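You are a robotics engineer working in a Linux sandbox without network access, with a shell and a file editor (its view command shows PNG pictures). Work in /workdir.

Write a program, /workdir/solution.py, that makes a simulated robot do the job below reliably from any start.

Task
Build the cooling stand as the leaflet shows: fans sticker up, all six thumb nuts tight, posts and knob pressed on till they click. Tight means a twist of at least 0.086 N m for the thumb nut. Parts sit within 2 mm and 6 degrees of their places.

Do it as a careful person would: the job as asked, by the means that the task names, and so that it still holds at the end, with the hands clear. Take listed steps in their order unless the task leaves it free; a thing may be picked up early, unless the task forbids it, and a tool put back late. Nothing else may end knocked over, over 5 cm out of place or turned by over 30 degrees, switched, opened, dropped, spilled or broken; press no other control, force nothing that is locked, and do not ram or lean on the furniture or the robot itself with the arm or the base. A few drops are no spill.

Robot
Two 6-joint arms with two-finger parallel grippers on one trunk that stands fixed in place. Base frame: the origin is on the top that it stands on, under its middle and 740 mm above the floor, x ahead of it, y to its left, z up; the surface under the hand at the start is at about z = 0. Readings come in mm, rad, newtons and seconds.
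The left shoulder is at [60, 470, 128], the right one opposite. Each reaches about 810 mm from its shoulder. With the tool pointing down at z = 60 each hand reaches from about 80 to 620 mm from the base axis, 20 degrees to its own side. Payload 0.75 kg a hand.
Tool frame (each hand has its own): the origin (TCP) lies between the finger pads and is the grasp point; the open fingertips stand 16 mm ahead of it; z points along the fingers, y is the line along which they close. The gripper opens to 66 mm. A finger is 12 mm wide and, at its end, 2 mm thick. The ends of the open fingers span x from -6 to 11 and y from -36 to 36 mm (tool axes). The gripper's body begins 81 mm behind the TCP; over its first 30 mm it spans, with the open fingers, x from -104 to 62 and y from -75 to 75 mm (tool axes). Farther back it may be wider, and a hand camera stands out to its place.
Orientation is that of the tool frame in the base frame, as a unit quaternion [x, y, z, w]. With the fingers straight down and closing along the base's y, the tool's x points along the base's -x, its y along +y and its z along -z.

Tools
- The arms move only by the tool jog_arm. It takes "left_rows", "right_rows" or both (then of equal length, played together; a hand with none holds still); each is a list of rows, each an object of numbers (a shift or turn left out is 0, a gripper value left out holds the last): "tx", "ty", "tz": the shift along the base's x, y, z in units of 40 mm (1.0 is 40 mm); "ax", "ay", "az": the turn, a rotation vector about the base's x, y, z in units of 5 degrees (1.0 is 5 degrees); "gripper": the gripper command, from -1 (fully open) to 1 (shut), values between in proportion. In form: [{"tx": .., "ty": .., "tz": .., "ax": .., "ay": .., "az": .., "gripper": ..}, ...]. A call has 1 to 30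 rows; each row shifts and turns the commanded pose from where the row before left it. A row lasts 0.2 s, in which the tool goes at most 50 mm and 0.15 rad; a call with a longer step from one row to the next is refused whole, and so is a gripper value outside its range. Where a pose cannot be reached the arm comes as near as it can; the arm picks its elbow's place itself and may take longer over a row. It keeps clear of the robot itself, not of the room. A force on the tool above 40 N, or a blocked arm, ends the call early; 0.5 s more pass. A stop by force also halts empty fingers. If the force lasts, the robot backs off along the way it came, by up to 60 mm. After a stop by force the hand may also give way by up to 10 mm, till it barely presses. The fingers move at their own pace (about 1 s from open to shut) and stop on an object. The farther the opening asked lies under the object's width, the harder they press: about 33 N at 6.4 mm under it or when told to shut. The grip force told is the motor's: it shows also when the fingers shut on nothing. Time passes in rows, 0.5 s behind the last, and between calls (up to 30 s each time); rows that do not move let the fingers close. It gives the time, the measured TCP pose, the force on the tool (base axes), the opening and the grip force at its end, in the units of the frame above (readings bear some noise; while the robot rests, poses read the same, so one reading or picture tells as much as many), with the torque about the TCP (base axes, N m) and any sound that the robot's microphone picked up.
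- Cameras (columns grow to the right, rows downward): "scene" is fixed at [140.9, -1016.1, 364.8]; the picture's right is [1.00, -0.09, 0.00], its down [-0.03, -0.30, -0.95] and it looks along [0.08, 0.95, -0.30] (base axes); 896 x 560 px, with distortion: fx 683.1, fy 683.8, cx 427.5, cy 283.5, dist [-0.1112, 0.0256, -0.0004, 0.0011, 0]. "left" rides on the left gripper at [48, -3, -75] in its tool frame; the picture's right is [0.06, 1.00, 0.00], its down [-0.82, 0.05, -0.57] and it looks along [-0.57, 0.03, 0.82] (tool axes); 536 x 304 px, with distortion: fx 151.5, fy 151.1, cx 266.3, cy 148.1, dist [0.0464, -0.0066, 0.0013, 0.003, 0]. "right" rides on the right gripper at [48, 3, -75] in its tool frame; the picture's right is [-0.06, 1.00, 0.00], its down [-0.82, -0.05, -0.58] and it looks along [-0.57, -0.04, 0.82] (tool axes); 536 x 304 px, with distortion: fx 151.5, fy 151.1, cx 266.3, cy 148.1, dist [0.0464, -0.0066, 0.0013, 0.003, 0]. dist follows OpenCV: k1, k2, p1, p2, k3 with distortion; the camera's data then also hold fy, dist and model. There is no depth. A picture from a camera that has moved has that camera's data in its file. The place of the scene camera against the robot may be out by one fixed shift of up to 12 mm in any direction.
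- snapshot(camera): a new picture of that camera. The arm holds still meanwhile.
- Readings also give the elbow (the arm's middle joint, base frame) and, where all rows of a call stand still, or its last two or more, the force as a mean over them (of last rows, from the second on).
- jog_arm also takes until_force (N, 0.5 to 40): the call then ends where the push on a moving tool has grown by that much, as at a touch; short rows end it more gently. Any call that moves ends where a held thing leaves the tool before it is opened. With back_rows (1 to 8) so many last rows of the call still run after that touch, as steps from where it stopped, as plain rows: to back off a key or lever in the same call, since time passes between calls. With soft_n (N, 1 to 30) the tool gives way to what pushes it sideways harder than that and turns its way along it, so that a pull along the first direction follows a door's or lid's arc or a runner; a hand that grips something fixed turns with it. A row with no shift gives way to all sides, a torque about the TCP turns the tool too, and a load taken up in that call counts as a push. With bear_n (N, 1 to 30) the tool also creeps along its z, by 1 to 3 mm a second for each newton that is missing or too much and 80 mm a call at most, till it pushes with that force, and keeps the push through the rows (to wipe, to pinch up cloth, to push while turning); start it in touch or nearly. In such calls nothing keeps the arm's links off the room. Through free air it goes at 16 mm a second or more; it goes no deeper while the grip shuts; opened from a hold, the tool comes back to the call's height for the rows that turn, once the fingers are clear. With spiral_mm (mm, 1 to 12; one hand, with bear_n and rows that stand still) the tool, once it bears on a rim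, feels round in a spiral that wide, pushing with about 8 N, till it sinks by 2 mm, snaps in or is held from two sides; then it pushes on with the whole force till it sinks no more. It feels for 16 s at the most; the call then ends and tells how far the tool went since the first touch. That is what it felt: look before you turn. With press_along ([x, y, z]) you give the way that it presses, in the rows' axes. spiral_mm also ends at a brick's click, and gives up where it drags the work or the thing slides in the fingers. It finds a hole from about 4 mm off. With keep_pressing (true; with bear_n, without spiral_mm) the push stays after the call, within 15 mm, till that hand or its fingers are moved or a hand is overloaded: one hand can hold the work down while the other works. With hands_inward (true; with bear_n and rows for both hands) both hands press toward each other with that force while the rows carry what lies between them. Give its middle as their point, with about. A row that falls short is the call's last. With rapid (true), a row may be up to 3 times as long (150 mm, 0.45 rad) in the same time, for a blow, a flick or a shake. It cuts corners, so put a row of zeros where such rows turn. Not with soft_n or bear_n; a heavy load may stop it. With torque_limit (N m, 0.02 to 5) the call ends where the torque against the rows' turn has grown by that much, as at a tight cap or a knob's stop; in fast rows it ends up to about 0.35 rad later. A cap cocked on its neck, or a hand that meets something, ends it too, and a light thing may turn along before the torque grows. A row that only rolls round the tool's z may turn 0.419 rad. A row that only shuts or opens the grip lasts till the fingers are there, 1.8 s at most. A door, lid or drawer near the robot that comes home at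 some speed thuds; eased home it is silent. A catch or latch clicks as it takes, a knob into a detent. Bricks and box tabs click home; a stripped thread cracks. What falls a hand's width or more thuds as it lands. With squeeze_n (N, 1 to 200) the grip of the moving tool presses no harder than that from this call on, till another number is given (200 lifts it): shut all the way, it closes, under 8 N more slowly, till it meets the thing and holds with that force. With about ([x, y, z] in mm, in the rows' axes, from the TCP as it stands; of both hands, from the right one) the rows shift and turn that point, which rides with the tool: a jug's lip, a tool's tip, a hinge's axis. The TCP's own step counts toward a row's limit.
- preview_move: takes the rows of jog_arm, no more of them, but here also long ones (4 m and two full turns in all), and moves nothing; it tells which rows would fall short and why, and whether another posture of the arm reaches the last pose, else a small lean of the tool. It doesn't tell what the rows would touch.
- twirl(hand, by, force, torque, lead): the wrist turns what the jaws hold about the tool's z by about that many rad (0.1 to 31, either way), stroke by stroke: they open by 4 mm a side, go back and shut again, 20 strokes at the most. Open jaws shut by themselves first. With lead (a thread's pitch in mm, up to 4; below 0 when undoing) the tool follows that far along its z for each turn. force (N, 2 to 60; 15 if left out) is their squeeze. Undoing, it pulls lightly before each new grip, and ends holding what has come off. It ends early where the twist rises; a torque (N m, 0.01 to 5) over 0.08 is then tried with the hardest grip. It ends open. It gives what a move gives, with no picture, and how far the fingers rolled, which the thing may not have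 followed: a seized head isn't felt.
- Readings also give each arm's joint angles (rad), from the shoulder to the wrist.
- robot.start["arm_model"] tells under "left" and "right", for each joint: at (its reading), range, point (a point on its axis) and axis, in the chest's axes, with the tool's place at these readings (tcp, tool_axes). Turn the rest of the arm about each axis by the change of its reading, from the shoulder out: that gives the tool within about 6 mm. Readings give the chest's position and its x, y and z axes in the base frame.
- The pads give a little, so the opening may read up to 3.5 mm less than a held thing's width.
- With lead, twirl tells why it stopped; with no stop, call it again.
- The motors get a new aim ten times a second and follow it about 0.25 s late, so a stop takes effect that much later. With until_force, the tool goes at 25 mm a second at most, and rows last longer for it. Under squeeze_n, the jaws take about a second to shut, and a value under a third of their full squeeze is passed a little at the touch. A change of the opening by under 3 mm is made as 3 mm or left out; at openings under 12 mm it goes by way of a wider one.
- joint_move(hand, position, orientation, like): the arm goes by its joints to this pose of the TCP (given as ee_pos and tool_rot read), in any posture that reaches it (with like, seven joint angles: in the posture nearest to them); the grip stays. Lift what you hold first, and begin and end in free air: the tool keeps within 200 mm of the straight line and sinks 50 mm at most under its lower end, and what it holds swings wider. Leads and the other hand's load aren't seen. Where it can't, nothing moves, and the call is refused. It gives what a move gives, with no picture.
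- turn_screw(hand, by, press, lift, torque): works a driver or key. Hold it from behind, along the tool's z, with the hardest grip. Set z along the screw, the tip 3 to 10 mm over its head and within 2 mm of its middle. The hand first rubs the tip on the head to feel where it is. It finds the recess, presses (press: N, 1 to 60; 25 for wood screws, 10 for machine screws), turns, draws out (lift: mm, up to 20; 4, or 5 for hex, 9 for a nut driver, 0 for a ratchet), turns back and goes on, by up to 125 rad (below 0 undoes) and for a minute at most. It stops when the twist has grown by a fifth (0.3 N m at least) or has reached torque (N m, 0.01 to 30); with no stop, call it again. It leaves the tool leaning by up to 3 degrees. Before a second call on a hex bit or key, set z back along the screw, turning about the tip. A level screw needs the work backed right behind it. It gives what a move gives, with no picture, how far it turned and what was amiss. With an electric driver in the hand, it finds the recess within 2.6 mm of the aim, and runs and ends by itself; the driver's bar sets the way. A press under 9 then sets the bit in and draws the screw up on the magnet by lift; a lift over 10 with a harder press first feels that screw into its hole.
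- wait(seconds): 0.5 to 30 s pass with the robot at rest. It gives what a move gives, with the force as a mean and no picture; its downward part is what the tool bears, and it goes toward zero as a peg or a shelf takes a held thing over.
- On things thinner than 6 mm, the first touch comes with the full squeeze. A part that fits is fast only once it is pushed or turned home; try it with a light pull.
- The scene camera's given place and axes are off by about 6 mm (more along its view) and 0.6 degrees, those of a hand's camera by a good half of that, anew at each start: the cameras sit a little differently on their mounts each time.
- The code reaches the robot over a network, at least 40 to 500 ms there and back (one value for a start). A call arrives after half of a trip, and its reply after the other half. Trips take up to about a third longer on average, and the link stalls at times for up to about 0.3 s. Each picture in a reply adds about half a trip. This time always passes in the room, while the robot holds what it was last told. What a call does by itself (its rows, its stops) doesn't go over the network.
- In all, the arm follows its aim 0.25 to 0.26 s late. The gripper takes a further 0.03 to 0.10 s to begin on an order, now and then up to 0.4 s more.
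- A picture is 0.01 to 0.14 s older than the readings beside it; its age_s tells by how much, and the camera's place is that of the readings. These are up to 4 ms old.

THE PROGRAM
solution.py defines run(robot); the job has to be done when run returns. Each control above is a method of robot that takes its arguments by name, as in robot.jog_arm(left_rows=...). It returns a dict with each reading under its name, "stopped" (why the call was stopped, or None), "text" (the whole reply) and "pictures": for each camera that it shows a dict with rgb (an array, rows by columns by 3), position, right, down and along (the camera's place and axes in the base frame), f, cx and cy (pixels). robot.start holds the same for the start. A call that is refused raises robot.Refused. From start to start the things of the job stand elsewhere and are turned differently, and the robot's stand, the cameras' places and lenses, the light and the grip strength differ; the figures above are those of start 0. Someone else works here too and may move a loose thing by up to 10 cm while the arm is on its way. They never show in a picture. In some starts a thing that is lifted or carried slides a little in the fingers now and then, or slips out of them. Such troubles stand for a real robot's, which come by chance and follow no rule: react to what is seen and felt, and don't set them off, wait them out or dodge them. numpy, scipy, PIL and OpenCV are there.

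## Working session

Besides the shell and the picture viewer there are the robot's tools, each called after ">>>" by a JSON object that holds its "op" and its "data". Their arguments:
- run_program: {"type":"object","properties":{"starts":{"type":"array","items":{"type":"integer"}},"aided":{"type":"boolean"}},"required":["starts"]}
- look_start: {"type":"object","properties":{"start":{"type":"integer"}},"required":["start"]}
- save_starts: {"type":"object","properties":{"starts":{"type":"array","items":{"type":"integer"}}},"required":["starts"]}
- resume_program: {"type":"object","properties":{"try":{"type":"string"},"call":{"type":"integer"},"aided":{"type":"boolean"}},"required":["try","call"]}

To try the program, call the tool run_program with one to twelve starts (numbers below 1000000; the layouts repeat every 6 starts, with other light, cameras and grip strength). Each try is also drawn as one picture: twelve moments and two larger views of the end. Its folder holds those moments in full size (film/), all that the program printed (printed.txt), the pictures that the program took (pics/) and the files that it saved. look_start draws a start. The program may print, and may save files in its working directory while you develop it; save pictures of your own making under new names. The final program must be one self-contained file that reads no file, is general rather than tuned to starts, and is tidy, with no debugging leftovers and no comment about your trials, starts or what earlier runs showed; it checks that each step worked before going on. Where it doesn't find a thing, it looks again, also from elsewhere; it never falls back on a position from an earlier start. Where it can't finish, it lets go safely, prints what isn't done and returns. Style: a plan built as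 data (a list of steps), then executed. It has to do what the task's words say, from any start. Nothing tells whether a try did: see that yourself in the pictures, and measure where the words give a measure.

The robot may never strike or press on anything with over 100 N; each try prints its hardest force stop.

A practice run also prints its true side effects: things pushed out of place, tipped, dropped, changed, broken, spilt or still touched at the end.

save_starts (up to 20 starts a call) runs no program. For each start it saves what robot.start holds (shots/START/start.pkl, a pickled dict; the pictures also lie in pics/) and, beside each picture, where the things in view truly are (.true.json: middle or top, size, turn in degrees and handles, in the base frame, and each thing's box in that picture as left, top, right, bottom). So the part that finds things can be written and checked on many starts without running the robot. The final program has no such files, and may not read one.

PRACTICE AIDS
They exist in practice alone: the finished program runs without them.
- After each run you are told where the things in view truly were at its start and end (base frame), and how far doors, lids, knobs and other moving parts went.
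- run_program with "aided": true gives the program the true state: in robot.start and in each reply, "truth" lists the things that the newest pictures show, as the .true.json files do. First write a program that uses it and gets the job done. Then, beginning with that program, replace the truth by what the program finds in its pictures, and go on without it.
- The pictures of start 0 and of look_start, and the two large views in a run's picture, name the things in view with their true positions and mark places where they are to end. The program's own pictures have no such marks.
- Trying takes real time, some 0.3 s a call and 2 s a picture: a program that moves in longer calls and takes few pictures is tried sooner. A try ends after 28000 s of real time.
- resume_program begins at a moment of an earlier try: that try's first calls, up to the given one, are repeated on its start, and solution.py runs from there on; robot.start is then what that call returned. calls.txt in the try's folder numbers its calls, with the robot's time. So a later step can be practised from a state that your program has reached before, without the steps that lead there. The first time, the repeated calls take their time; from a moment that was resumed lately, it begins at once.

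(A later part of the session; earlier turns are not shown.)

```bash
cd /workdir/dev; cat src/10_geometry.py src/20_picture.py
```

```text
"""Builds the cooling stand: filters, fans, guards, thumb nuts, posts and the knob.

Each arm first calibrates itself on the stand's base, seen by its hand camera.  Every part is
then found and measured on the table, measured again in the fingers, brought over its stud or
peg as seen in one picture with the base, and checked once it is on.
Lengths are in mm and angles in rad.  The world frame is level, with the table at z = 0.
"""
import copy
import itertools
from dataclasses import dataclass

import cv2
import numpy as np
from scipy.spatial.transform import Rotation

# ---------------------------------------------------------------------------- geometry

UP = np.array([0.0, 0.0, 1.0])
DEG = np.pi / 180
norm = np.linalg.norm


def rotation(vector):
    return cv2.Rodrigues(np.asarray(vector, float))[0]


def rotation_vector(matrix):
    return Rotation.from_matrix(matrix).as_rotvec()


def frame(position=(0, 0, 0), axes=None):
    pose = np.eye(4)
    pose[:3, 3] = position
    if axes is not None:
        pose[:3, :3] = axes
    return pose


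def level(x, y, z, yaw=0.0):
    return frame((x, y, z), rotation(UP * yaw))


def yaw_of(pose):
    return np.arctan2(pose[1, 0], pose[0, 0])


def inverse(pose):
    return frame(-pose[:3, :3].T @ pose[:3, 3], pose[:3, :3].T)


def apply(pose, points):
    return np.asarray(points, float) @ pose[:3, :3].T + pose[:3, 3]


def twist(vector):
    return frame(vector[:3], rotation(vector[3:]))


def untwist(pose):
    return np.r_[pose[:3, 3], rotation_vector(pose[:3, :3])]


def raised(pose, height):
    return frame(UP * height) @ pose


def pointing_down(position, yaw=0.0, pitch=0.0, roll=0.0):
    """A tool pose whose camera faces along yaw; pitch swings the fingers that way."""
    axes = rotation(UP * yaw) @ rotation((0, -pitch, 0)) @ rotation((roll, 0, 0))
    return frame(position, axes @ np.diag([-1.0, 1.0, -1.0]))


def wrapped(angle, period=2 * np.pi):
    return (angle + period / 2) % period - period / 2


def heading(angle):
    return np.stack([np.cos(angle), np.sin(angle), np.zeros_like(angle)], -1)


class Failed(Exception):
    """An action did not work; the step may be tried again."""


# ---------------------------------------------------------------------------- pictures

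# Corners of the finger and of its carriage on the +y side of the shut gripper (tool frame).
FINGER = [(8, 0, 16), (-3, 0, 16), (8, 3, 16), (-20, 0, -62), (17, 0, -58), (13, 19, -22),
          (17, 42, -50), (-8, 42, -50)]
CARRIAGE = [(13, 19, -22), (15, 55, -30), (19, 80, -44), (10, 120, -62), (-8, 0, -62)]


class Picture:
    """A hand camera's picture, with the camera's pose in the world and what hides its view."""

    def __init__(self, data, pose, white=(1, 1, 1)):
        self.rgb = np.asarray(data["rgb"], np.float32) / np.float32(white)
        self.gray = self.rgb.mean(2)
        self.focal = np.array([data["f"], data.get("fy", data["f"])])
        self.centre = np.array([data["cx"], data["cy"]])
        self.distortion = np.array(data.get("dist", np.zeros(5)), float)
        self.pose = pose
        self.clear = np.ones(self.gray.shape, np.uint8)

    def project(self, points):
        local = apply(inverse(self.pose), points)
        aside = norm(local[..., :2], axis=-1)
        depth = np.maximum(local[..., 2], aside / 2.35 + 1e-6)  # the lens model holds only this far out
        x, y = local[..., 0] / depth, local[..., 1] / depth
        k1, k2, p1, p2, k3 = self.distortion
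        r2 = x * x + y * y
        gain = 1 + r2 * (k1 + r2 * (k2 + r2 * k3))
        bent = np.stack([x * gain + 2 * p1 * x * y + p2 * (r2 + 2 * x * x),
                         y * gain + 2 * p2 * x * y + p1 * (r2 + 2 * y * y)], -1)
        beyond = depth / np.maximum(local[..., 2], depth / 20)
        return bent * beyond[..., None] * self.focal + self.centre

    def hide(self, corners, margin=3):
        """Marks the view of the convex body with these corners as blocked."""
        if apply(inverse(self.pose), corners)[:, 2].min() < 0:
            return
        hull = cv2.convexHull(np.round(self.project(corners)).astype(np.int32))
        cv2.fillConvexPoly(self.clear, hull, 0)
        cv2.polylines(self.clear, [hull], True, 0, 2 * margin + 1)

    def hide_fingers(self, tool, opening, margin):
        for side, body in itertools.product((-1, 1), (FINGER, CARRIAGE)):
            self.hide(apply(tool, (np.array(body) + (0, opening / 2, 0)) * (1, side, 1)), margin)
        self.clear[-45:] = 0

    def shows(self, pixels):
        pixels = pixels.astype(np.float32).reshape(-1, 1, 2) if pixels.ndim < 3 else pixels
        inside = np.zeros_like(self.clear)
        inside[3:-3, 3:-3] = self.clear[3:-3, 3:-3]
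        return np.squeeze(sample(inside, pixels, cv2.INTER_NEAREST)) > 0

    def top_view(self, image, grid):
        """The image at a grid of world points, and where the picture shows them."""
        pixels = self.project(grid)
        return sample(image, pixels, cv2.INTER_LINEAR), self.shows(pixels)


def sample(image, pixels, how=cv2.INTER_CUBIC):
    return cv2.remap(image, pixels.astype(np.float32), None, how)


def plane_grid(xs, ys, z):
    x, y = np.meshgrid(xs, ys)
    return np.stack([x, y, np.full(x.shape, float(z))], -1)


# An edge model has one row a point: place (3), tangent (3), the way to the darker side (3), weight.

def edges(points, darker, tangents=None, weight=1.0):
    darker = np.broadcast_to(darker, np.shape(points))
    tangents = np.cross(UP, darker) if tangents is None else np.broadcast_to(tangents, darker.shape)
    return np.c_[points, tangents, darker, np.broadcast_to(weight, len(darker))]


def circle_edges(centre, radius, count, darker_outside, weight=1.0):
    out = heading((np.arange(count) + 0.5) * 2 * np.pi / count)
    return edges(centre + radius * out, out if darker_outside else -out, weight=weight)


def rounded_outline(half_x, half_y, radius, step):
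    """Points and outward normals of a rectangle with round corners."""
    points, normals = [], []
    for quarter, (ahead, aside) in enumerate([(half_x, half_y), (half_y, half_x)] * 2):
        count = int(2 * (aside - radius) / step)
        along = ((np.arange(count) + 0.5) / count * 2 - 1) * (aside - radius)
        arc = heading(np.array([1, 3, 5]) * np.pi / 12)
        turn = rotation(UP * quarter * np.pi / 2).T
        points += [np.c_[np.full(count, ahead), along, np.zeros(count)] @ turn,
                   ((ahead - radius, aside - radius, 0) + radius * arc) @ turn]
        normals += [np.tile(turn[0], (count, 1)), arc @ turn]
    return np.vstack(points), np.vstack(normals)


def find_edges(image, pixels, normals, reach):
    """Along each normal, the offset and the strength of the best step from bright to dark."""
    steps = np.arange(-reach - 1, reach + 1.01, 0.25)
    line = pixels[:, None] + steps[None, :, None] * normals[:, None]
    across = (normals[:, ::-1] * (-1, 1))[:, None]
    profile = sum(sample(image, line + k * across) for k in (-0.7, 0, 0.7)) / 3
    smooth = (profile[:, :-2] + profile[:, 1:-1] + profile[:, 2:]) / 3
    drop, steps = smooth[:, :-4] - smooth[:, 4:], steps[4:-4]
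    before, middle, after = drop[:, :-2], drop[:, 1:-1], drop[:, 2:]
    score = np.where((middle >= before) & (middle > after), middle, 0)
    score *= np.exp(-0.5 * (steps / reach) ** 2)
    best = np.arange(len(pixels)), score.argmax(1)
    bend = np.minimum(before[best] - 2 * middle[best] + after[best], -1e-6)
    offset = steps[best[1]] + 0.125 * np.clip((before[best] - after[best]) / bend, -1, 1)
    return offset, np.where(score[best] > 0, middle[best], 0)


@dataclass
class Fit:
    pose: np.ndarray
    information: np.ndarray
    seen: float  # how many of the model's edge points are in view
    matched: float  # how many of them lie on edges

    @property
    def support(self):
        return self.matched / max(self.seen, 1)


def fit_edges(picture, image, model, pose, spread, reaches, contrast=6.0):
    """Moves a model from pose till its edges lie on the image's.

    model gives the edges for a camera place in its own frame; spread is how far the pose may be
    out, along and about its own axes; reaches are the search widths in pixels, coarse to fine.
    """
    start, prior = pose, np.diag(np.asarray(spread, float) ** -2)
    for reach in reaches:
        rows = model(apply(inverse(pose), picture.pose[:3, 3]))
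        points = rows[:, :3]
        pixels = picture.project(apply(pose, points))
        along, darker = (picture.project(apply(pose, points + 0.1 * rows[:, k:k + 3])) - pixels
                         for k in (3, 6))
        normals = along[:, ::-1] * (1, -1) / (norm(along, axis=1)[:, None] + 1e-9)
        normals *= np.sign((normals * darker).sum(1))[:, None]
        offset, strength = find_edges(image, pixels, normals, reach)
        seen = picture.shows(pixels) * rows[:, 9]
        found = seen * (strength > contrast)
        targets = pixels + offset[:, None] * normals

        def misses(trial):
            return ((targets - picture.project(apply(trial, points))) * normals).sum(1)

        width = max(0.35, reach / 3)
        for _ in range(4):
            miss = misses(pose)
            slopes = np.stack([(miss - misses(pose @ twist(e))) / 1e-4 for e in np.eye(6) * 1e-4], 1)
            weights = found / (1 + (miss / width) ** 2) ** 2 / width ** 2
            information = slopes.T @ (slopes * weights[:, None])
            pull = slopes.T @ (weights * miss) - prior @ untwist(inverse(start) @ pose)
            pose = pose @ twist(np.linalg.solve(information + prior, pull))
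    matched = (found * (np.abs(misses(pose)) < 0.7)).sum()
    return Fit(pose, information, seen.sum(), matched)


def correlation(view, shown, template, weights):
    """The weighted correlation of a template with the shown part of a view, at every place."""
    shown = shown.astype(np.float32)

    def total(image, kernel):
        return cv2.filter2D(image, -1, kernel.astype(np.float32), borderType=cv2.BORDER_CONSTANT)

    view = (view - view.mean()) * shown
    cover = total(shown, weights) + 1e-3
    mean_view, mean_template = total(view, weights) / cover, total(shown, weights * template) / cover
    joint = total(view, weights * template) / cover - mean_view * mean_template
    view_spread = total(view * view, weights) / cover - mean_view ** 2
    template_spread = total(shown, weights * template ** 2) / cover - mean_template ** 2
    score = joint / np.sqrt(np.maximum(view_spread, 25) * np.maximum(template_spread, 0.02))
    return score * np.sqrt(np.clip(cover / weights.sum(), 0, 1))
```

```bash
cd /workdir/dev; cat src/30_base.py src/35_parts.py
```

```text
# ---------------------------------------------------------------------------- the stand's base

# The base's frame lies in the middle of its top plate, x along it, y towards the fan stations.
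PLATE_Z = 28.0
PLATE_HALF = (145.0, 70.0)
STATIONS = [np.array([x, 15.0, 0.0]) for x in (-75, 0, 75)]
VENT_RADIUS = 23.0
STUD_HEIGHT = 34.0
STUDS = [station + (side * 20, side * 20, 0) for station in STATIONS for side in (-1, 1)]
PEGS = [np.array([x, y, 0.0]) for y in (52, -52) for x in (-127, 127)]
SHAFT = np.array([0.0, -50.0, 0.0])
PEG_HEIGHT = 10.0
PLATE_OUTLINE = rounded_outline(*PLATE_HALF, 10, 6)
VENT_EDGES = [circle_edges(station, VENT_RADIUS, 36, False) for station in STATIONS]


def base_edges(camera):
    """The vents, and the plate's rounded rim where the camera's sight lines graze it."""
    points, out = PLATE_OUTLINE
    fillet = 1.5
    axis = points - (fillet + 0.25) * out - fillet * UP
    beyond = ((axis - camera) * out).sum(1)
    grazed = (camera[2] * out + beyond[:, None] * UP) / np.hypot(beyond, camera[2])[:, None]
    rim = np.where(beyond[:, None] > 0, grazed, (out + UP) / np.sqrt(2))
    return np.vstack([edges(axis + fillet * rim, out, weight=np.where(beyond > 0, 1, 0.05))]
                     + VENT_EDGES)


def guess_base(picture, yaws):
    """The likeliest poses of the base, from anywhere in the picture and with one of these yaws."""
    step = 4.0
    centre = picture.pose[:3, 3]
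    span = np.arange(-400, 401, step)
    grid = plane_grid(centre[0] + span, centre[1] + span, PLATE_Z)
    view, shown = picture.top_view(cv2.GaussianBlur(picture.gray, (0, 0), 0.8), grid)
    patch = plane_grid(*[np.arange(-180, 181, step)] * 2, 0)
    guesses = []
    for yaw in yaws:
        local = patch @ rotation(UP * yaw)
        outside = (np.abs(local[..., :2]) - PLATE_HALF).max(-1)
        vent = np.min([norm(local - station, axis=-1) for station in STATIONS], 0) < VENT_RADIUS
        score = correlation(view, shown, (outside < 0) & ~vent, (outside < 16) * (1.0 + 2 * vent))
        best = np.unravel_index(score.argmax(), score.shape)
        guesses.append((score[best], level(*grid[best], yaw)))
    return [pose for _, pose in sorted(guesses, key=lambda guess: -guess[0])[:5]]


def search_base(picture):
    """The bare base's pose in the picture of a camera whose own pose is only roughly known."""
    fits = [fit_edges(picture, picture.gray, base_edges, pose, [30, 30, 30, 0.15, 0.15, 0.2],
                      (9, 7, 5, 4, 3, 2, 1.5)) for pose in guess_base(picture, np.arange(0, 360, 6) * DEG)]
    return max(fits, key=lambda fit: fit.matched)


# ---------------------------------------------------------------------------- the parts

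# A part's frame lies in the middle of its top face.
WORK_AREA = ((50.0, 500.0), (-555.0, 175.0))
CORNER_HOLES = [np.array([x, y, 0.0]) for x in (-20, 20) for y in (-20, 20)]
HUES = {"orange": (12, 40, 0.40), "brass": (37, 66, 0.42), "red": (-18, 13, 0.38),
        "blue": (200, 242, 0.42), "green": (110, 162, 0.22)}  # from, to, least saturation
MAP_STEP = 1.5


def colour_layers(picture):
    """The gray image, then for each of HUES where the picture has that colour."""
    hue, saturation, _ = cv2.split(cv2.cvtColor(picture.rgb, cv2.COLOR_RGB2HSV))
    layers = {name: (((hue - low) % 360 < high - low) & (saturation > least)).astype(np.float32)
              for name, (low, high, least) in HUES.items()}
    return dict(layers, gray=picture.gray)


class TopView:
    """A picture's layers as seen from straight above, for things of a given height."""

    def __init__(self, picture, centre, reach):
        self.picture, self.layers = picture, colour_layers(picture)
        self.centre, self.reach = centre, reach
        self.axes = [np.arange(max(low - 45, middle - reach - 45), min(high, middle + reach) + 45,
                               MAP_STEP) for middle, (low, high) in zip(centre, WORK_AREA)]
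        self.pixels = {}

    def ring(self, layer, z, inner, outer, hidden=0.0):
        """The layer's mean over a ring round every place; hidden where little of the ring shows."""
        if z not in self.pixels:
            pixels = self.picture.project(plane_grid(*self.axes, z))
            self.pixels[z] = pixels, self.picture.shows(pixels).astype(np.float32)
        pixels, shown = self.pixels[z]
        span = np.arange(-int(outer / MAP_STEP), int(outer / MAP_STEP) + 1) * MAP_STEP
        distance = np.hypot(*np.meshgrid(span, span))
        kernel = ((distance >= inner) & (distance <= outer)).astype(np.float32)
        total, cover = (cv2.filter2D(image, -1, kernel / kernel.sum())
                        for image in (sample(self.layers[layer], pixels, cv2.INTER_LINEAR) * shown, shown))
        return np.where(cover > 0.6, total / np.maximum(cover, 0.1), hidden)

    def peaks(self, score, count):
        tops = (score >= cv2.dilate(score, np.ones((13, 13)))) & (score > 0.35)
        rows, columns = np.nonzero(tops)
        places = []
        for k in np.argsort(-score[rows, columns]):
            place = np.array([self.axes[0][columns[k]], self.axes[1][rows[k]]])
            if all(norm(place - other) > 12 for other in places):
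                places.append(place)
        return places[:count]


def darker(inner, outer):
    return 1 - (inner + 3) / (outer + 3)


def filter_score(view):
    contrast = darker(view.ring("gray", 8, 0, 18, 255), view.ring("gray", 8, 22, 26))
    rim = view.ring("orange", 8, 22, 26) - view.ring("orange", 8, 0, 18)
    return np.minimum(1.3 * rim, 5 * contrast)


def fan_score(view):
    blades = view.ring("gray", 15, 12, 21, 255)
    around = np.minimum(view.ring("gray", 15, 0, 8), view.ring("gray", 15, 24, 29))
    return np.minimum(1.5 * darker(blades, around), 1.5 * view.ring("green", 15, 0, 8))


def guard_score(view):
    coloured = sum(view.ring(layer, 12, 0, 28) for layer in ("orange", "blue", "green"))
    contrast = darker(view.ring("gray", 12, 0, 26, 255), view.ring("gray", 12, 33, 42))
    return np.minimum(1.8 * contrast, 1.8 - 3 * coloured)


def nut_score(view):
    return view.ring("brass", 12, 0, 7) - 2 * view.ring("brass", 8, 13, 17)


def knob_score(view):
    return view.ring("red", 15, 0, 10) - 2 * view.ring("red", 10, 19, 23)


def post_score(view):
    side = (view.ring("blue", 3, 0, 6) + view.ring("blue", 20, 0, 6)) / 2
    cap = darker(view.ring("gray", 48, 0, 9, 255), view.ring("gray", 48, 13, 18))
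    return 0.5 * side + 0.9 * np.clip(cap, 0, 0.6) - 0.6 * view.ring("blue", 48, 0, 9)


def silhouette(points, out, height, camera):
    """A prism's outline: its upper edge where the camera is inside it, else its lower edge."""
    outside = ((camera - points) * out).sum(1) > 0
    return points - outside[:, None] * height * UP


HOLE_EDGES = [circle_edges(hole, 2.15, 10, False) for hole in CORNER_HOLES]
FILTER_EDGES = np.vstack([circle_edges(np.zeros(3), 21.9, 48, False)] + HOLE_EDGES)
FAN_EDGES = np.vstack([circle_edges(np.zeros(3), 23.0, 48, False)] + HOLE_EDGES)
NUT_EDGES = np.vstack([circle_edges(np.zeros(3), 7.25, 32, True), circle_edges(np.zeros(3), 1.85, 8, False, 2)])
SQUARE_OUTLINE = rounded_outline(25, 25, 4.5, 2.5)


def guard_edges(camera):
    points, out = SQUARE_OUTLINE
    return edges(silhouette(points, out, 3, camera), -out)


def cylinder_edges(radius, height, camera):
    out = heading((np.arange(64) + 0.5) * np.pi / 32)
    rows = [edges(silhouette(radius * out, out, height, camera), out)]
    distance = norm(camera[:2])
    if distance > 2 * radius:
        for side in (-1, 1):
            graze = heading(np.arctan2(camera[1], camera[0]) + side * np.arccos(radius / distance))
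            depths = np.arange(2, height - 1, 4.0)
            rows.append(edges(radius * graze - depths[:, None] * UP, graze, UP))
    return np.vstack(rows)


def mixed(*weights):
    return lambda picture: picture.rgb @ np.float32(weights)


def tint(*weights):
    """How strongly a colour shows, in light and in shade alike."""
    return lambda picture: 100 * (picture.rgb @ np.float32(weights)) / (picture.gray + 12)


@dataclass(frozen=True)
class Kind:
    name: str
    square: bool
    width: float
    height: float
    rests_at: float  # the height of its underside as it is laid out
    grip_depth: float  # how far the fingertips reach below its top
    image: callable  # makes of a picture the image in which its edges show best
    edges: callable
    score: callable

    @property
    def opening(self):
        return min(self.width + 16, FULL_OPENING)

    @property
    def travel_height(self):
        return TRAVEL_Z + TIP + max(self.height - self.grip_depth, 0)

    def fills(self, opening):
        return self.width - 4.5 < opening < self.width + 2

    def corners(self, pose):
        angles = np.arange(8) * np.pi / 4 + np.pi / 4
        rim = heading(angles[::2]) * np.sqrt(2) if self.square else heading(angles) * 1.08
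        return apply(pose, np.r_[rim * self.width / 2, rim * self.width / 2 - self.height * UP])


FILTER = Kind("dust filter", True, 50, 8, 0, 5.5, mixed(0.7, 0.3, 0), lambda _: FILTER_EDGES, filter_score)
FAN = Kind("fan", True, 50, 15, 0, 11, mixed(0.3, 0.5, 0.2), lambda _: FAN_EDGES, fan_score)
GUARD = Kind("finger guard", True, 50, 3, 9, 5.5, mixed(0.2, 0.7, 0.1), guard_edges, guard_score)
NUT = Kind("thumb nut", False, 14.5, 12, 0, 9, mixed(1, 0, -1), lambda _: NUT_EDGES, nut_score)
POST = Kind("post", False, 20, 48, 0, 20, mixed(-0.2, -0.8, 0),
            lambda camera: cylinder_edges(10, 48, camera), post_score)
KNOB = Kind("knob", False, 20, 16, 0, 12, tint(1, -1, 0),
            lambda camera: cylinder_edges(10, 16, camera), knob_score)
KINDS = (FILTER, FAN, GUARD, NUT, POST, KNOB)


@dataclass(eq=False)
class Sighting:
    kind: Kind
    pose: np.ndarray
    support: float = 1.0
    distance: float = 1.0
    fallen: bool = False  # it may lie aslant, or on other things

    @property
    def place(self):
        return self.pose[:2, 3]

    def overlaps(self, other):
        return (norm(other.place - self.place) < 0.42 * (other.kind.width + self.kind.width)
                and not (self.fallen != other.fallen and self.kind is not other.kind))


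def fit_part(picture, kind, pose, spread, reaches):
    """Fits a part near pose; the search widths are in mm."""
    spread = np.array(spread, float)
    if not kind.square:
        spread[5] = 1e-4
    scale = picture.focal[0] / norm(pose[:3, 3] - picture.pose[:3, 3])
    return fit_edges(picture, kind.image(picture), kind.edges, pose, spread,
                     np.maximum(scale * np.array(reaches), 1.5), 4.0)


def fit_lying(picture, kind, pose, fallen=False):
    spread = (3, 3, 3, 0.05, 0.05, 0.1) if fallen else (3, 3, kind.width / 35, 0.01, 0.01, 0.1)
    return fit_part(picture, kind, pose, spread, (4, 2, 2, 0))


def fit_outline(picture, kind, pose, spread):
    """Fits a round part by its dark outline against the white plate."""
    return fit_edges(picture, -picture.rgb.min(2), lambda camera: cylinder_edges(kind.width / 2, kind.height, camera),
                     pose, (*spread, 1e-4), (5, 3, 2, 1.5), 8.0)


def match_square(picture, kind, place, z):
    """A square part's pose near place, by the best match of its pattern."""
    image = {FILTER: picture.rgb @ np.float32((1, 0, -1)), FAN: picture.gray,
             GUARD: -60 * np.log(picture.gray + 5)}[kind]
    span = np.arange(-48, 48.1, 1.0)
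    grid = plane_grid(place[0] + span, place[1] + span, z)
    view, shown = picture.top_view(image, grid)
    patch = plane_grid(span[12:-12], span[12:-12], 0)
    radius, slots = norm(patch, axis=-1), 0
    if kind is GUARD:
        slots = 0.5 * correlation(4 * picture.top_view(-picture.rgb[..., 2], grid)[0], shown,
                                  np.cos((radius - 7.6) * 2 * np.pi / 4.15), (radius > 4) & (radius < 22))
    guesses = []
    for yaw in np.arange(0, 90, 6) * DEG:
        local = np.abs(patch @ rotation(UP * yaw))[..., :2]
        outside = local.max(-1) - 25
        pattern = outside < 0
        weights = (outside < 4) * (radius > 17) * 1.0
        if kind is not GUARD:
            pattern &= (radius > 23) & (norm(local - 20, axis=-1) > 2.5)
            weights[outside > 0] *= 0.4
        score = (correlation(view, shown, pattern, weights) + slots)[36:-36, 36:-36]
        best = np.unravel_index(score.argmax(), score.shape)
        guesses.append((score[best], level(*grid[36:-36, 36:-36][best], yaw)))
    return max(guesses, key=lambda guess: guess[0])


def guess_parts(view, kind):
    """Level poses at which the view may show a part of this kind, with how well each matches."""
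    picture, z = view.picture, kind.rests_at + kind.height
    if min(len(axis) for axis in view.axes) < 30:
        return
    for place in view.peaks(kind.score(view).astype(np.float32), 8):
        steep = norm(np.r_[place, z] - picture.pose[:3, 3]) < 1.8 * (picture.pose[2, 3] - z)
        if (steep and norm(place - view.centre) < view.reach
                and all(low < value < high for value, (low, high) in zip(place, WORK_AREA))):
            yield match_square(picture, kind, place, z) if kind.square else (1, level(*place, z))


def find_parts(picture, kinds, centre, reach):
    """The parts of these kinds that stand on the table within reach of centre."""
    view, found = TopView(picture, centre, reach), []
    for kind in kinds:
        for match, pose in guess_parts(view, kind):
            if match < (0.5 if kind is GUARD else 0.35):
                continue
            fit = fit_lying(picture, kind, pose)
            if fit.support < 0.6 or fit.matched < 20 or kind is GUARD and tinted(picture, fit.pose):
                continue
            pose = along_rails(picture, fit.pose) if kind is GUARD else fit.pose
            found.append(Sighting(kind, pose, fit.support * min(match, 1), norm(pose[:3, 3] - picture.pose[:3, 3])))
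    return found


def find_fallen(picture, kind, centre, reach):
    """The parts of a kind within reach of centre, also those that lie aslant or on other things."""
    found, lowered = [], copy.copy(picture)
    tilts = [np.zeros(3)] + [0.4 * heading(k * np.pi / 3) for k in range(6)] * kind.square
    for floor in (0, 25, 50):
        lowered.pose = raised(picture.pose, -floor)
        for _, pose in guess_parts(TopView(lowered, centre, reach), kind):
            fit = max((fit_part(picture, kind, raised(pose, floor) @ frame(axes=rotation(tilt)),
                                (6, 6, 15, *[0.25 if kind.square else 0.01] * 2, 0.2), (5, 4, 3, 2, 2, 0))
                       for tilt in tilts), key=lambda fit: fit.matched)
            if fit.support > 0.6 and fit.matched > 25:
                found.append(Sighting(kind, fit.pose, fit.support, norm(fit.pose[:3, 3] - picture.pose[:3, 3]), True))
    return found


def along_rails(picture, pose):
    """A guard's pose, with its x along the wooden rails that it lies on."""
    points = [(a * x, b * y, -3) for a in (-1, 1) for b in (-1, 1) for x in (28, 32, 36) for y in (9, 13)]

    def wood(trial):
        colours = sample(picture.rgb, picture.project(apply(trial, [points])))[0]
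        return np.maximum(colours[:, 0] - colours[:, 2], 0).sum()

    return max((pose, pose @ level(0, 0, 0, np.pi / 2)), key=wood)


def tinted(picture, pose):
    """Whether the frame of a square part is of a strong colour."""
    points = [(a * x, b * y, 0) for a in (-1, 1) for b in (-1, 1) for x, y in ((22, 14), (14, 22))]
    colour = np.median(sample(picture.rgb, picture.project(apply(pose, [points])))[0], 0)
    return np.ptp(colour) > 0.4 * colour.max()
```

```bash
cd /workdir/dev; cat src/40_arm.py src/50_bench.py
```

```text
# ---------------------------------------------------------------------------- the arms

REAL_JOINTS = [0, 1, 3, 4, 5, 6]
FULL_OPENING = 66.0
TIP = 16.0  # the fingertips stand this far ahead of the tool's origin
GIVE = np.array([0, 1, 1, 0, 5, 0]) / 210e3  # of the joints that press down, in rad for each N mm


class Chain:
    """An arm's nominal kinematics, which its readings follow."""

    def __init__(self, model, chest):
        self.zero = np.array(model["at"])[REAL_JOINTS]
        self.limits = np.array(model["range"])[REAL_JOINTS]
        self.points = np.array(model["point"])[REAL_JOINTS] + chest
        axes = np.array(model["axis"])[REAL_JOINTS]
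        self.axes = axes / norm(axes, axis=1)[:, None]
        self.home = frame(np.array(model["tcp"]) + chest,
                          Rotation.from_matrix(np.array(model["tool_axes"]).T).as_matrix())

    def links(self, q):
        """The tool's pose, and each joint's point and axis."""
        pose, points, axes = np.eye(4), [], []
        for point, axis, angle in zip(self.points, self.axes, q - self.zero):
            points.append(apply(pose, point))
            axes.append(pose[:3, :3] @ axis)
            turn = rotation(axis * angle)
            pose = pose @ frame(point - turn @ point, turn)
        return pose @ self.home, np.array(points), np.array(axes)

    def pose(self, q):
        return self.links(q)[0]

    def jacobian(self, q):
        pose, points, axes = self.links(q)
        return pose, np.r_[np.cross(axes, pose[:3, 3] - points).T, axes.T]

    def shoulder_load(self, q):
        """Roughly the weight's torque on the shoulder (N m), less that at half reach."""
        pose, points, axes = self.links(q)
        masses = np.array([0.4, 0.775, 0.575, 0.6])
        places = np.array([points[1], points[2], points[4], apply(pose, (-10, 0, -80))])
        return np.cross(masses @ (places - points[1]), -9.81e-3 * UP) @ axes[1] - 4.4

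    def solve(self, goal, q):
        """The joint angles near q that give this pose, or None."""
        q = np.array(q)
        for _ in range(40):
            pose, jacobian = self.jacobian(q)
            error = np.r_[goal[:3, 3] - pose[:3, 3], rotation_vector(goal[:3, :3] @ pose[:3, :3].T)]
            step = np.linalg.lstsq(jacobian, error, rcond=None)[0]
            size = np.abs(step).max()
            if size < 1e-6:
                return q
            q += step * min(1, 0.4 / size)
        return None


class Calibration:
    """How the true arm differs from its readings, learnt from views of the base.

    The unknowns are the joints' offsets (6), the shoulder's sag (1), the camera's place on the
    hand (6), the arm's place in the world (6) and the base's x, y and yaw.
    """

    SPREAD = np.r_[0.03, 0.02, 0.02, 0.06, 0.06, 0.06, 0.001, [5] * 3, [0.007] * 3,
                   20, 20, 5, 0.012, 0.012, 0.005]
    VIEW_NOISE = np.diag(np.array([0.25] * 3 + [0.0012] * 3) ** 2)

    def __init__(self, chain, given_eye):
        self.chain, self.given_eye = chain, given_eye
        self.foot = frame(chain.points[0] * (1, 1, 0))
        self.views = []
        self.adopt(np.zeros(22))

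    def adopt(self, values):
        self.values = values
        self.eye = self.given_eye @ twist(values[7:13])
        self.mount = self.foot @ twist(values[13:19]) @ inverse(self.foot)

    def error(self, load):
        return self.values[:6] + np.eye(6)[1] * self.values[6] * load

    def tool(self, q, load=None):
        load = self.chain.shoulder_load(q) if load is None else load
        return self.mount @ self.chain.pose(q + self.error(load))

    def solve(self, goal, q):
        true = self.chain.solve(inverse(self.mount) @ goal, q + self.values[:6])
        return None if true is None else true - self.error(self.chain.shoulder_load(true))

    def add(self, q, picture, fit):
        self.views.append((q, self.chain.shoulder_load(q), inverse(picture.pose) @ fit.pose,
                           np.linalg.inv(fit.information + 1e-6 * np.eye(6)) + self.VIEW_NOISE))

    def update(self, base, base_spread):
        """Fits the unknowns to all views and returns the base's pose."""
        spread = np.r_[self.SPREAD, base_spread]
        whiten = [np.linalg.cholesky(np.linalg.inv(view[3])).T for view in self.views]

        def placed(values):
            return base @ level(values[19], values[20], 0, values[21])

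        def misfit(scaled):
            self.adopt(scaled * spread)
            return np.concatenate([
                scale @ untwist(inverse(placed(self.values)) @ self.tool(q, load) @ self.eye @ seen)
                for (q, load, seen, _), scale in zip(self.views, whiten)])

        scaled = np.r_[self.values[:19], 0, 0, 0] / spread
        for turn in range(4):
            miss = misfit(scaled)
            slopes = np.stack([(misfit(scaled + e) - miss) / 1e-5 for e in np.eye(22) * 1e-5], 1)
            weights = 1 / (1 + (miss / 3) ** 2) if turn > 1 else np.ones(len(miss))
            scaled -= np.linalg.solve(slopes.T @ (slopes * weights[:, None]) + np.eye(22),
                                      slopes.T @ (weights * miss) + scaled)
        self.scatter = np.median(np.abs(misfit(scaled)))
        return placed(self.values)


class Lag:
    """How far each joint's aim must lead it: a bias, and a friction band in the way it moves."""

    def __init__(self, chain):
        self.chain = chain
        self.state = np.c_[[0, -0.002, -0.010, 0, 0, 0], [4, 15.6, 9, 4, 4.5, 3.6] * np.array(1e-3)]
        self.covariance = np.array([np.diag([0.008, 0.1 * band]) ** 2 for band in self.state[:, 1]])

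    def lead(self, q, ways):
        lead = self.state[:, 0] + ways * self.state[:, 1]
        lead[1] += self.chain.shoulder_load(q) * (ways[1] * 0.0017 - 0.004)
        return lead

    def learn(self, surprise, ways, travel):
        self.covariance[:, 0, 0] += (0.01 * travel) ** 2 + 0.0005 ** 2
        for joint in np.flatnonzero(ways):
            row, covariance = np.array([1, ways[joint]]), self.covariance[joint]
            gain = covariance @ row / (row @ covariance @ row + (0.002 if joint < 3 else 0.004) ** 2)
            self.state[joint] += gain * np.clip(surprise[joint], -0.03, 0.03)
            covariance -= np.outer(gain, row @ covariance)


class Arm:
    """Moves one arm in the world frame, making up for its soft joints and its false readings."""

    def __init__(self, robot, side):
        self.robot, self.side = robot, side
        start = robot.start
        self.chain = Chain(start["arm_model"][side], np.array(start["chest position"]))
        self.shoulder = self.chain.points[1]
        self.lag = Lag(self.chain)
        self.aim, self.adrift = self.chain.home, False
        self.white = np.ones(3)
        self.held = None  # the part in its fingers, with its pose in the tool frame
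        self.sounds = ""
        self.take(start)
        eye = inverse(self.read_pose()) @ self.camera_reading(start["pictures"][side])
        self.calibration = Calibration(self.chain, eye)

    @staticmethod
    def camera_reading(data):
        axes = Rotation.from_matrix(np.c_[data["right"], data["down"], data["along"]])
        return frame(data["position"], axes.as_matrix())

    def read(self, name):
        return self.reply[f"{self.side}_{name}"]

    def read_pose(self):
        return frame(self.read("ee_pos"), Rotation.from_quat(self.read("tool_rot")).as_matrix())

    def take(self, reply):
        self.reply = reply
        joints = np.array(self.read("joint angles"))[REAL_JOINTS]
        finer = self.chain.solve(self.read_pose(), joints)
        self.q = joints if finer is None else finer
        self.opening = self.read("gripper_width")
        self.sounds += str(reply.get("heard", ""))
        return reply

    @property
    def tool(self):
        return self.calibration.tool(self.q)

    def look(self):
        data = self.robot.snapshot(camera=self.side)["pictures"][self.side]
        q = self.chain.solve(self.camera_reading(data) @ inverse(self.calibration.given_eye), self.q)
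        self.q = self.q if q is None else q
        picture = Picture(data, self.tool @ self.calibration.eye, self.white)
        picture.hide_fingers(self.tool, self.opening, 3 if len(self.calibration.views) > 5 else 9)
        return picture

    def bearing(self, place):
        return np.arctan2(place[1] - self.shoulder[1], place[0] - self.shoulder[0])

    def solve(self, goal):
        """The joint readings at which the tool truly has this pose, or None if out of reach."""
        bearing = self.bearing(goal[:3, 3])
        spin = wrapped(bearing - yaw_of(goal) + np.pi)
        q = self.calibration.solve(goal, np.array([bearing, 0.2, 1.6, 0, 1.3, spin]))
        if q is None or (np.abs(q - self.chain.limits.mean(1))
                         > np.diff(self.chain.limits)[:, 0] / 2 - 0.06).any():
            return None
        wrist = self.chain.links(q)[1]
        stretched = norm(wrist[2] - wrist[1]) + norm(wrist[4] - wrist[2])
        return q if norm(wrist[4] - wrist[1]) < 0.98 * stretched else None

    @staticmethod
    def row(start, end, count=1):
        values = np.r_[(end[:3, 3] - start[:3, 3]) / 40,
                       rotation_vector(end[:3, :3] @ start[:3, :3].T) / (5 * DEG)] / count
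        return dict(zip(("tx", "ty", "tz", "ax", "ay", "az"), values.tolist()))

    def allowed(self, goals):
        """Whether the robot would go through these poses without shying from its own body."""
        angles = [self.solve(goal) for goal in goals]
        if any(q is None for q in angles):
            return False
        poses = [self.aim] + [self.chain.pose(q) for q in angles]
        rows = [self.row(start, end) for start, end in zip(poses, poses[1:])]
        try:
            return "fall short" not in self.robot.preview_move(**{self.side + "_rows": rows})["text"]
        except self.robot.Refused:
            return False

    def send(self, poses, opening=None):
        """Plays poses of the readings' frame as rows."""
        rows = []
        for pose in poses:
            count = int(max(norm(pose[:3, 3] - self.aim[:3, 3]) / 49,
                            norm(rotation_vector(pose[:3, :3] @ self.aim[:3, :3].T)) / 0.147)) + 1
            rows += [self.row(self.aim, pose, count) for _ in range(count)]
            self.aim = pose
        if opening is not None:
            rows[0]["gripper"] = float(np.clip(1 - 2 * opening / FULL_OPENING, -1, 1))
        for first in range(0, len(rows), 30):
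            reply = self.take(self.robot.jog_arm(**{self.side + "_rows": rows[first:first + 30]}))
            if reply["stopped"] or "out of reach" in reply["text"]:
                self.resume()
                raise Failed(f"the {self.side} arm stopped: {reply['stopped'] or 'out of reach'}")
            if self.held and not self.held.kind.fills(self.opening):
                raise Failed(f"the {self.held.kind.name} slipped out of the fingers")

    def resume(self):
        """Takes up the aim again, roughly, after the robot has moved it by itself."""
        self.aim = self.chain.pose(self.q + self.lag.lead(self.q, np.zeros(6)))
        self.adrift = True

    def anchor(self):
        """Makes the aim exactly known again; the hand has to be in free air."""
        aim = self.chain.pose(self.q + self.lag.lead(self.q, np.zeros(6)))
        try:
            self.take(self.robot.joint_move(hand=self.side, position=aim[:3, 3].tolist(),
                                            orientation=Rotation.from_matrix(aim[:3, :3]).as_quat().tolist(),
                                            like=list(self.read("joint angles"))))
            self.aim, self.adrift = aim, False
        except self.robot.Refused:
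            pass

    def follow(self, path, opening=None, free=True):
        """Leads the joints along a path, then rests the aim amid their friction bands."""
        start, ways, aims = self.q, np.zeros(6), []
        for before, q in zip([start] + path, path):
            ways = np.where(np.abs(q - before) > 2e-4, np.sign(q - before), ways)
            aims.append(q + self.lag.lead(q, ways))
        aims += [aims[-1], aims[-1], path[-1] + self.lag.lead(path[-1], np.zeros(6))]
        self.send([self.chain.pose(aim) for aim in aims], opening)
        if free and not self.adrift:
            self.lag.learn(path[-1] - self.q, ways, np.abs(path[-1] - start).max())

    def move(self, *goals, opening=None, step=30.0, free=True):
        """Goes through the poses on straight lines, with a short rest at each corner."""
        path, pose, q = [], self.tool, self.q
        for goal in goals:
            path += path[-1:]
            shift = goal[:3, 3] - pose[:3, 3]
            turn = rotation_vector(goal[:3, :3] @ pose[:3, :3].T)
            count = int(max(norm(shift) / step, norm(turn) / 0.12)) + 1
            for part in np.arange(1, count + 1) / count:
                q = self.calibration.solve(
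                    frame(pose[:3, 3] + part * shift, rotation(part * turn) @ pose[:3, :3]), q)
                if q is None:
                    raise Failed(f"the {self.side} arm cannot reach that far")
                path.append(q)
            pose = goal
        self.follow(path, opening, free)

    def route(self, goal, height):
        """The poses of a way to goal that keeps the tool at or above height."""
        start, end = (raised(pose, max(height - pose[2, 3], 0)) for pose in (self.tool, goal))
        q = self.solve(goal)
        if q is None:
            raise Failed(f"the {self.side} arm cannot reach that far")
        middle = (start[:3, 3] + end[:3, 3]) / 2
        unwind = [pointing_down(middle, self.bearing(middle))] if abs(q[5] - self.q[5]) > 2 else []
        return [start] + unwind + [end, goal]

    def travel(self, goal, height, opening=None):
        if self.adrift:
            self.move(self.route(goal, height)[0])
            self.anchor()
        self.move(*self.route(goal, height), opening=opening)

    def settle(self, goal, point=(0, 0, TIP), tolerance=0.5, tries=4, free=True):
        """Brings a point of the tool exactly over its goal; the wrist makes the last corrections."""
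        wanted = self.calibration.solve(goal, self.q)
        if wanted is None:
            raise Failed(f"the {self.side} arm cannot reach that far")
        for turn in range(tries + 1):
            tool = self.tool
            error = apply(goal, point) - apply(tool, point)
            lean = rotation_vector(goal[:3, :3] @ tool[:3, :3].T)
            if turn == tries or (np.hypot(norm(error[:2]), 20 * lean[2]) < tolerance
                                 and abs(error[2]) < 1 + tolerance and norm(lean) < 0.012 + 0.01 * tolerance):
                return norm(error[:2])
            step = wanted - self.q
            step[np.abs(step) < np.array([3, 3, 3, 0, 0, 3]) * (1e-3 if turn < 2 else 1.5e-3)] = 0
            for _ in range(2):
                here = apply(self.calibration.tool(self.q + step), point)
                slopes = np.stack([(apply(self.calibration.tool(self.q + step + e), point) - here)
                                   for e in np.eye(6)[3:5] * 1e-4], 1) / 1e-4
                step[3:5] += np.linalg.solve(slopes[:2], (apply(goal, point) - here)[:2])
            step[np.abs(step) < 0.8e-3] = 0
            self.follow([self.q + step], free=free)

    def swing(self, q, rise):
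        """The joint angles after the shoulder alone has raised the tool by rise."""
        return q + np.eye(6)[1] * rise / self.chain.jacobian(q)[1][2, 1]

    def sink(self, line, depth, force=0.0):
        """Goes down by depth along the upright through a pose, pressing harder by force if blocked."""
        height = self.tool[2, 3]
        q = self.calibration.solve(raised(line, height - depth - line[2, 3]), self.q)
        self.follow([q - force * self.chain.jacobian(q)[1][2] * GIVE], free=False)
        return height - self.tool[2, 3]

    def press(self, line, bottom, most):
        """Sinks till the tool is down at bottom, something snaps home or most newtons do not move it."""
        force = 0
        while force <= most and self.tool[2, 3] > bottom and "snap" not in self.sounds:
            if self.sink(line, min(3, self.tool[2, 3] - bottom + 1.5), force) < 0.7:
                force += 4
        self.sink(line, 0)

    def roll(self, angle, pace=0.41, **options):
        """Turns the wrist alone, by pace in each row; returns why it was stopped, if it was."""
        count = int(abs(angle) / pace) + 1
        rows = [self.row(self.aim, self.aim @ level(0, 0, 0, angle / count)) for _ in range(count)]
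        self.aim = self.aim @ level(0, 0, 0, angle)
        reply = self.take(self.robot.jog_arm(**{self.side + "_rows": rows}, **options))
        if reply["stopped"] or "out of reach" in reply["text"]:
            self.resume()
        return reply["stopped"]

    def rise(self, height):
        self.move(raised(self.tool, height), step=10, free=False)

    def grip(self, opening):
        self.send([self.aim], opening)
        return self.opening


# ---------------------------------------------------------------------------- the table

TRAVEL_Z = 95.0  # nothing on the table reaches this high
EASEL_FOOT = 470.0  # the leaflet leans back at 60 degrees from here or farther out

# Points on the outside of a finger (the +y one, shut) and of the gripper's body, in the tool frame.
FINGER_SKIN = np.array([(x, y, z) for z, y in ((16, 3), (6, 7), (-6, 12), (-22, 19), (-36, 31), (-50, 42))
                        for x in (-7, 2, 11)], float)
BODY_SKIN = np.array([(x, side * y, -81) for x, y in ((62, 0), (62, 25), (20, 75), (-20, 75), (-104, 22))
                      for side in (-1, 1)], float)


def hand_points(opening):
    finger = FINGER_SKIN + (0, opening / 2, 0)
    return np.vstack([finger, finger * (1, -1, 1), BODY_SKIN])


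def gap_to(points, pose, half, square):
    """How far points are from an upright block or cylinder with its top face at pose."""
    local = apply(inverse(pose), points)
    aside = (np.abs(local[:, :2]) - half).max(1) if square else norm(local[:, :2], axis=1) - half
    return np.maximum(aside, local[:, 2])


def crowding(room):
    return max(0, 12 - room) + 3 * max(0, 4 - room)


class Bench:
    """What is known of the table: the base, the parts that lie about and the steps that are built."""

    def __init__(self, shoulders):
        self.shoulders = shoulders
        self.base = None
        self.loose = []
        self.built = []

    def seat(self, step):
        return self.base @ frame(step.seat)

    def under_base(self, place):
        return gap_to(np.r_[place, 0][None], self.base, PLATE_HALF, True)[0] < 0

    def without_built(self, picture, base):
        """A copy of the picture in which all that is built on the base is hidden."""
        picture = copy.copy(picture)
        picture.clear = picture.clear.copy()
        for step in self.built:
            picture.hide(step.kind.corners(base @ frame(step.seat)), 2)
        return picture

    def fit_base(self, picture, guess, spread, reaches):
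        return fit_edges(self.without_built(picture, guess), picture.gray, base_edges, guess,
                         (spread, spread, 0.5, 0.002, 0.002, spread / 150), reaches)

    def enter(self, part):
        """Lists a part as loose, unless a better sighting tells of something else at its place."""
        rivals = [other for other in self.loose if other.overlaps(part)]
        if all(part.support / part.distance > other.support / other.distance for other in rivals):
            self.loose = [other for other in self.loose if other not in rivals] + [part]

    def note(self, picture, centre, reach):
        for part in find_parts(self.without_built(picture, self.base), KINDS, centre, reach):
            if not self.under_base(part.place):
                self.enter(part)

    def see_again(self, picture, part):
        """Brings a part's pose and its surroundings up to date; tells whether it is still there."""
        self.loose.remove(part)
        fit = fit_lying(picture, part.kind, part.pose, part.fallen)
        note('   again', round(fit.support, 2), show(fit.pose))
        if fit.support > 0.5:
            part.pose, part.distance = fit.pose, 1.0
            self.loose.append(part)
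        self.note(picture, part.place, 140)
        part.distance = norm(part.pose[:3, 3] - picture.pose[:3, 3])
        return part in self.loose

    def clearance(self, points, ignored=None):
        """How near the points come to anything but the table and the ignored part."""
        bodies = [(self.base, PLATE_HALF, True), (frame((0, 0, 400)), 45, False)]
        for shoulder in self.shoulders:
            bodies += [(frame(shoulder * (1, 1, 0) + height * UP), radius, False)
                       for radius, height in ((100, 20), (62, 400))]
        bodies += [(self.base @ frame(stud + STUD_HEIGHT * UP), 2, False) for stud in STUDS]
        bodies += [(self.seat(step), step.kind.width / 2, step.kind.square) for step in self.built]
        bodies += [(part.pose, part.kind.width / 2, part.kind.square)
                   for part in self.loose if part is not ignored]
        easel = (EASEL_FOOT - points[:, 0]) * np.sin(60 * DEG) + points[:, 2] * np.cos(60 * DEG)
        return min(easel.min(), *(gap_to(points, *body).min() for body in bodies))
```

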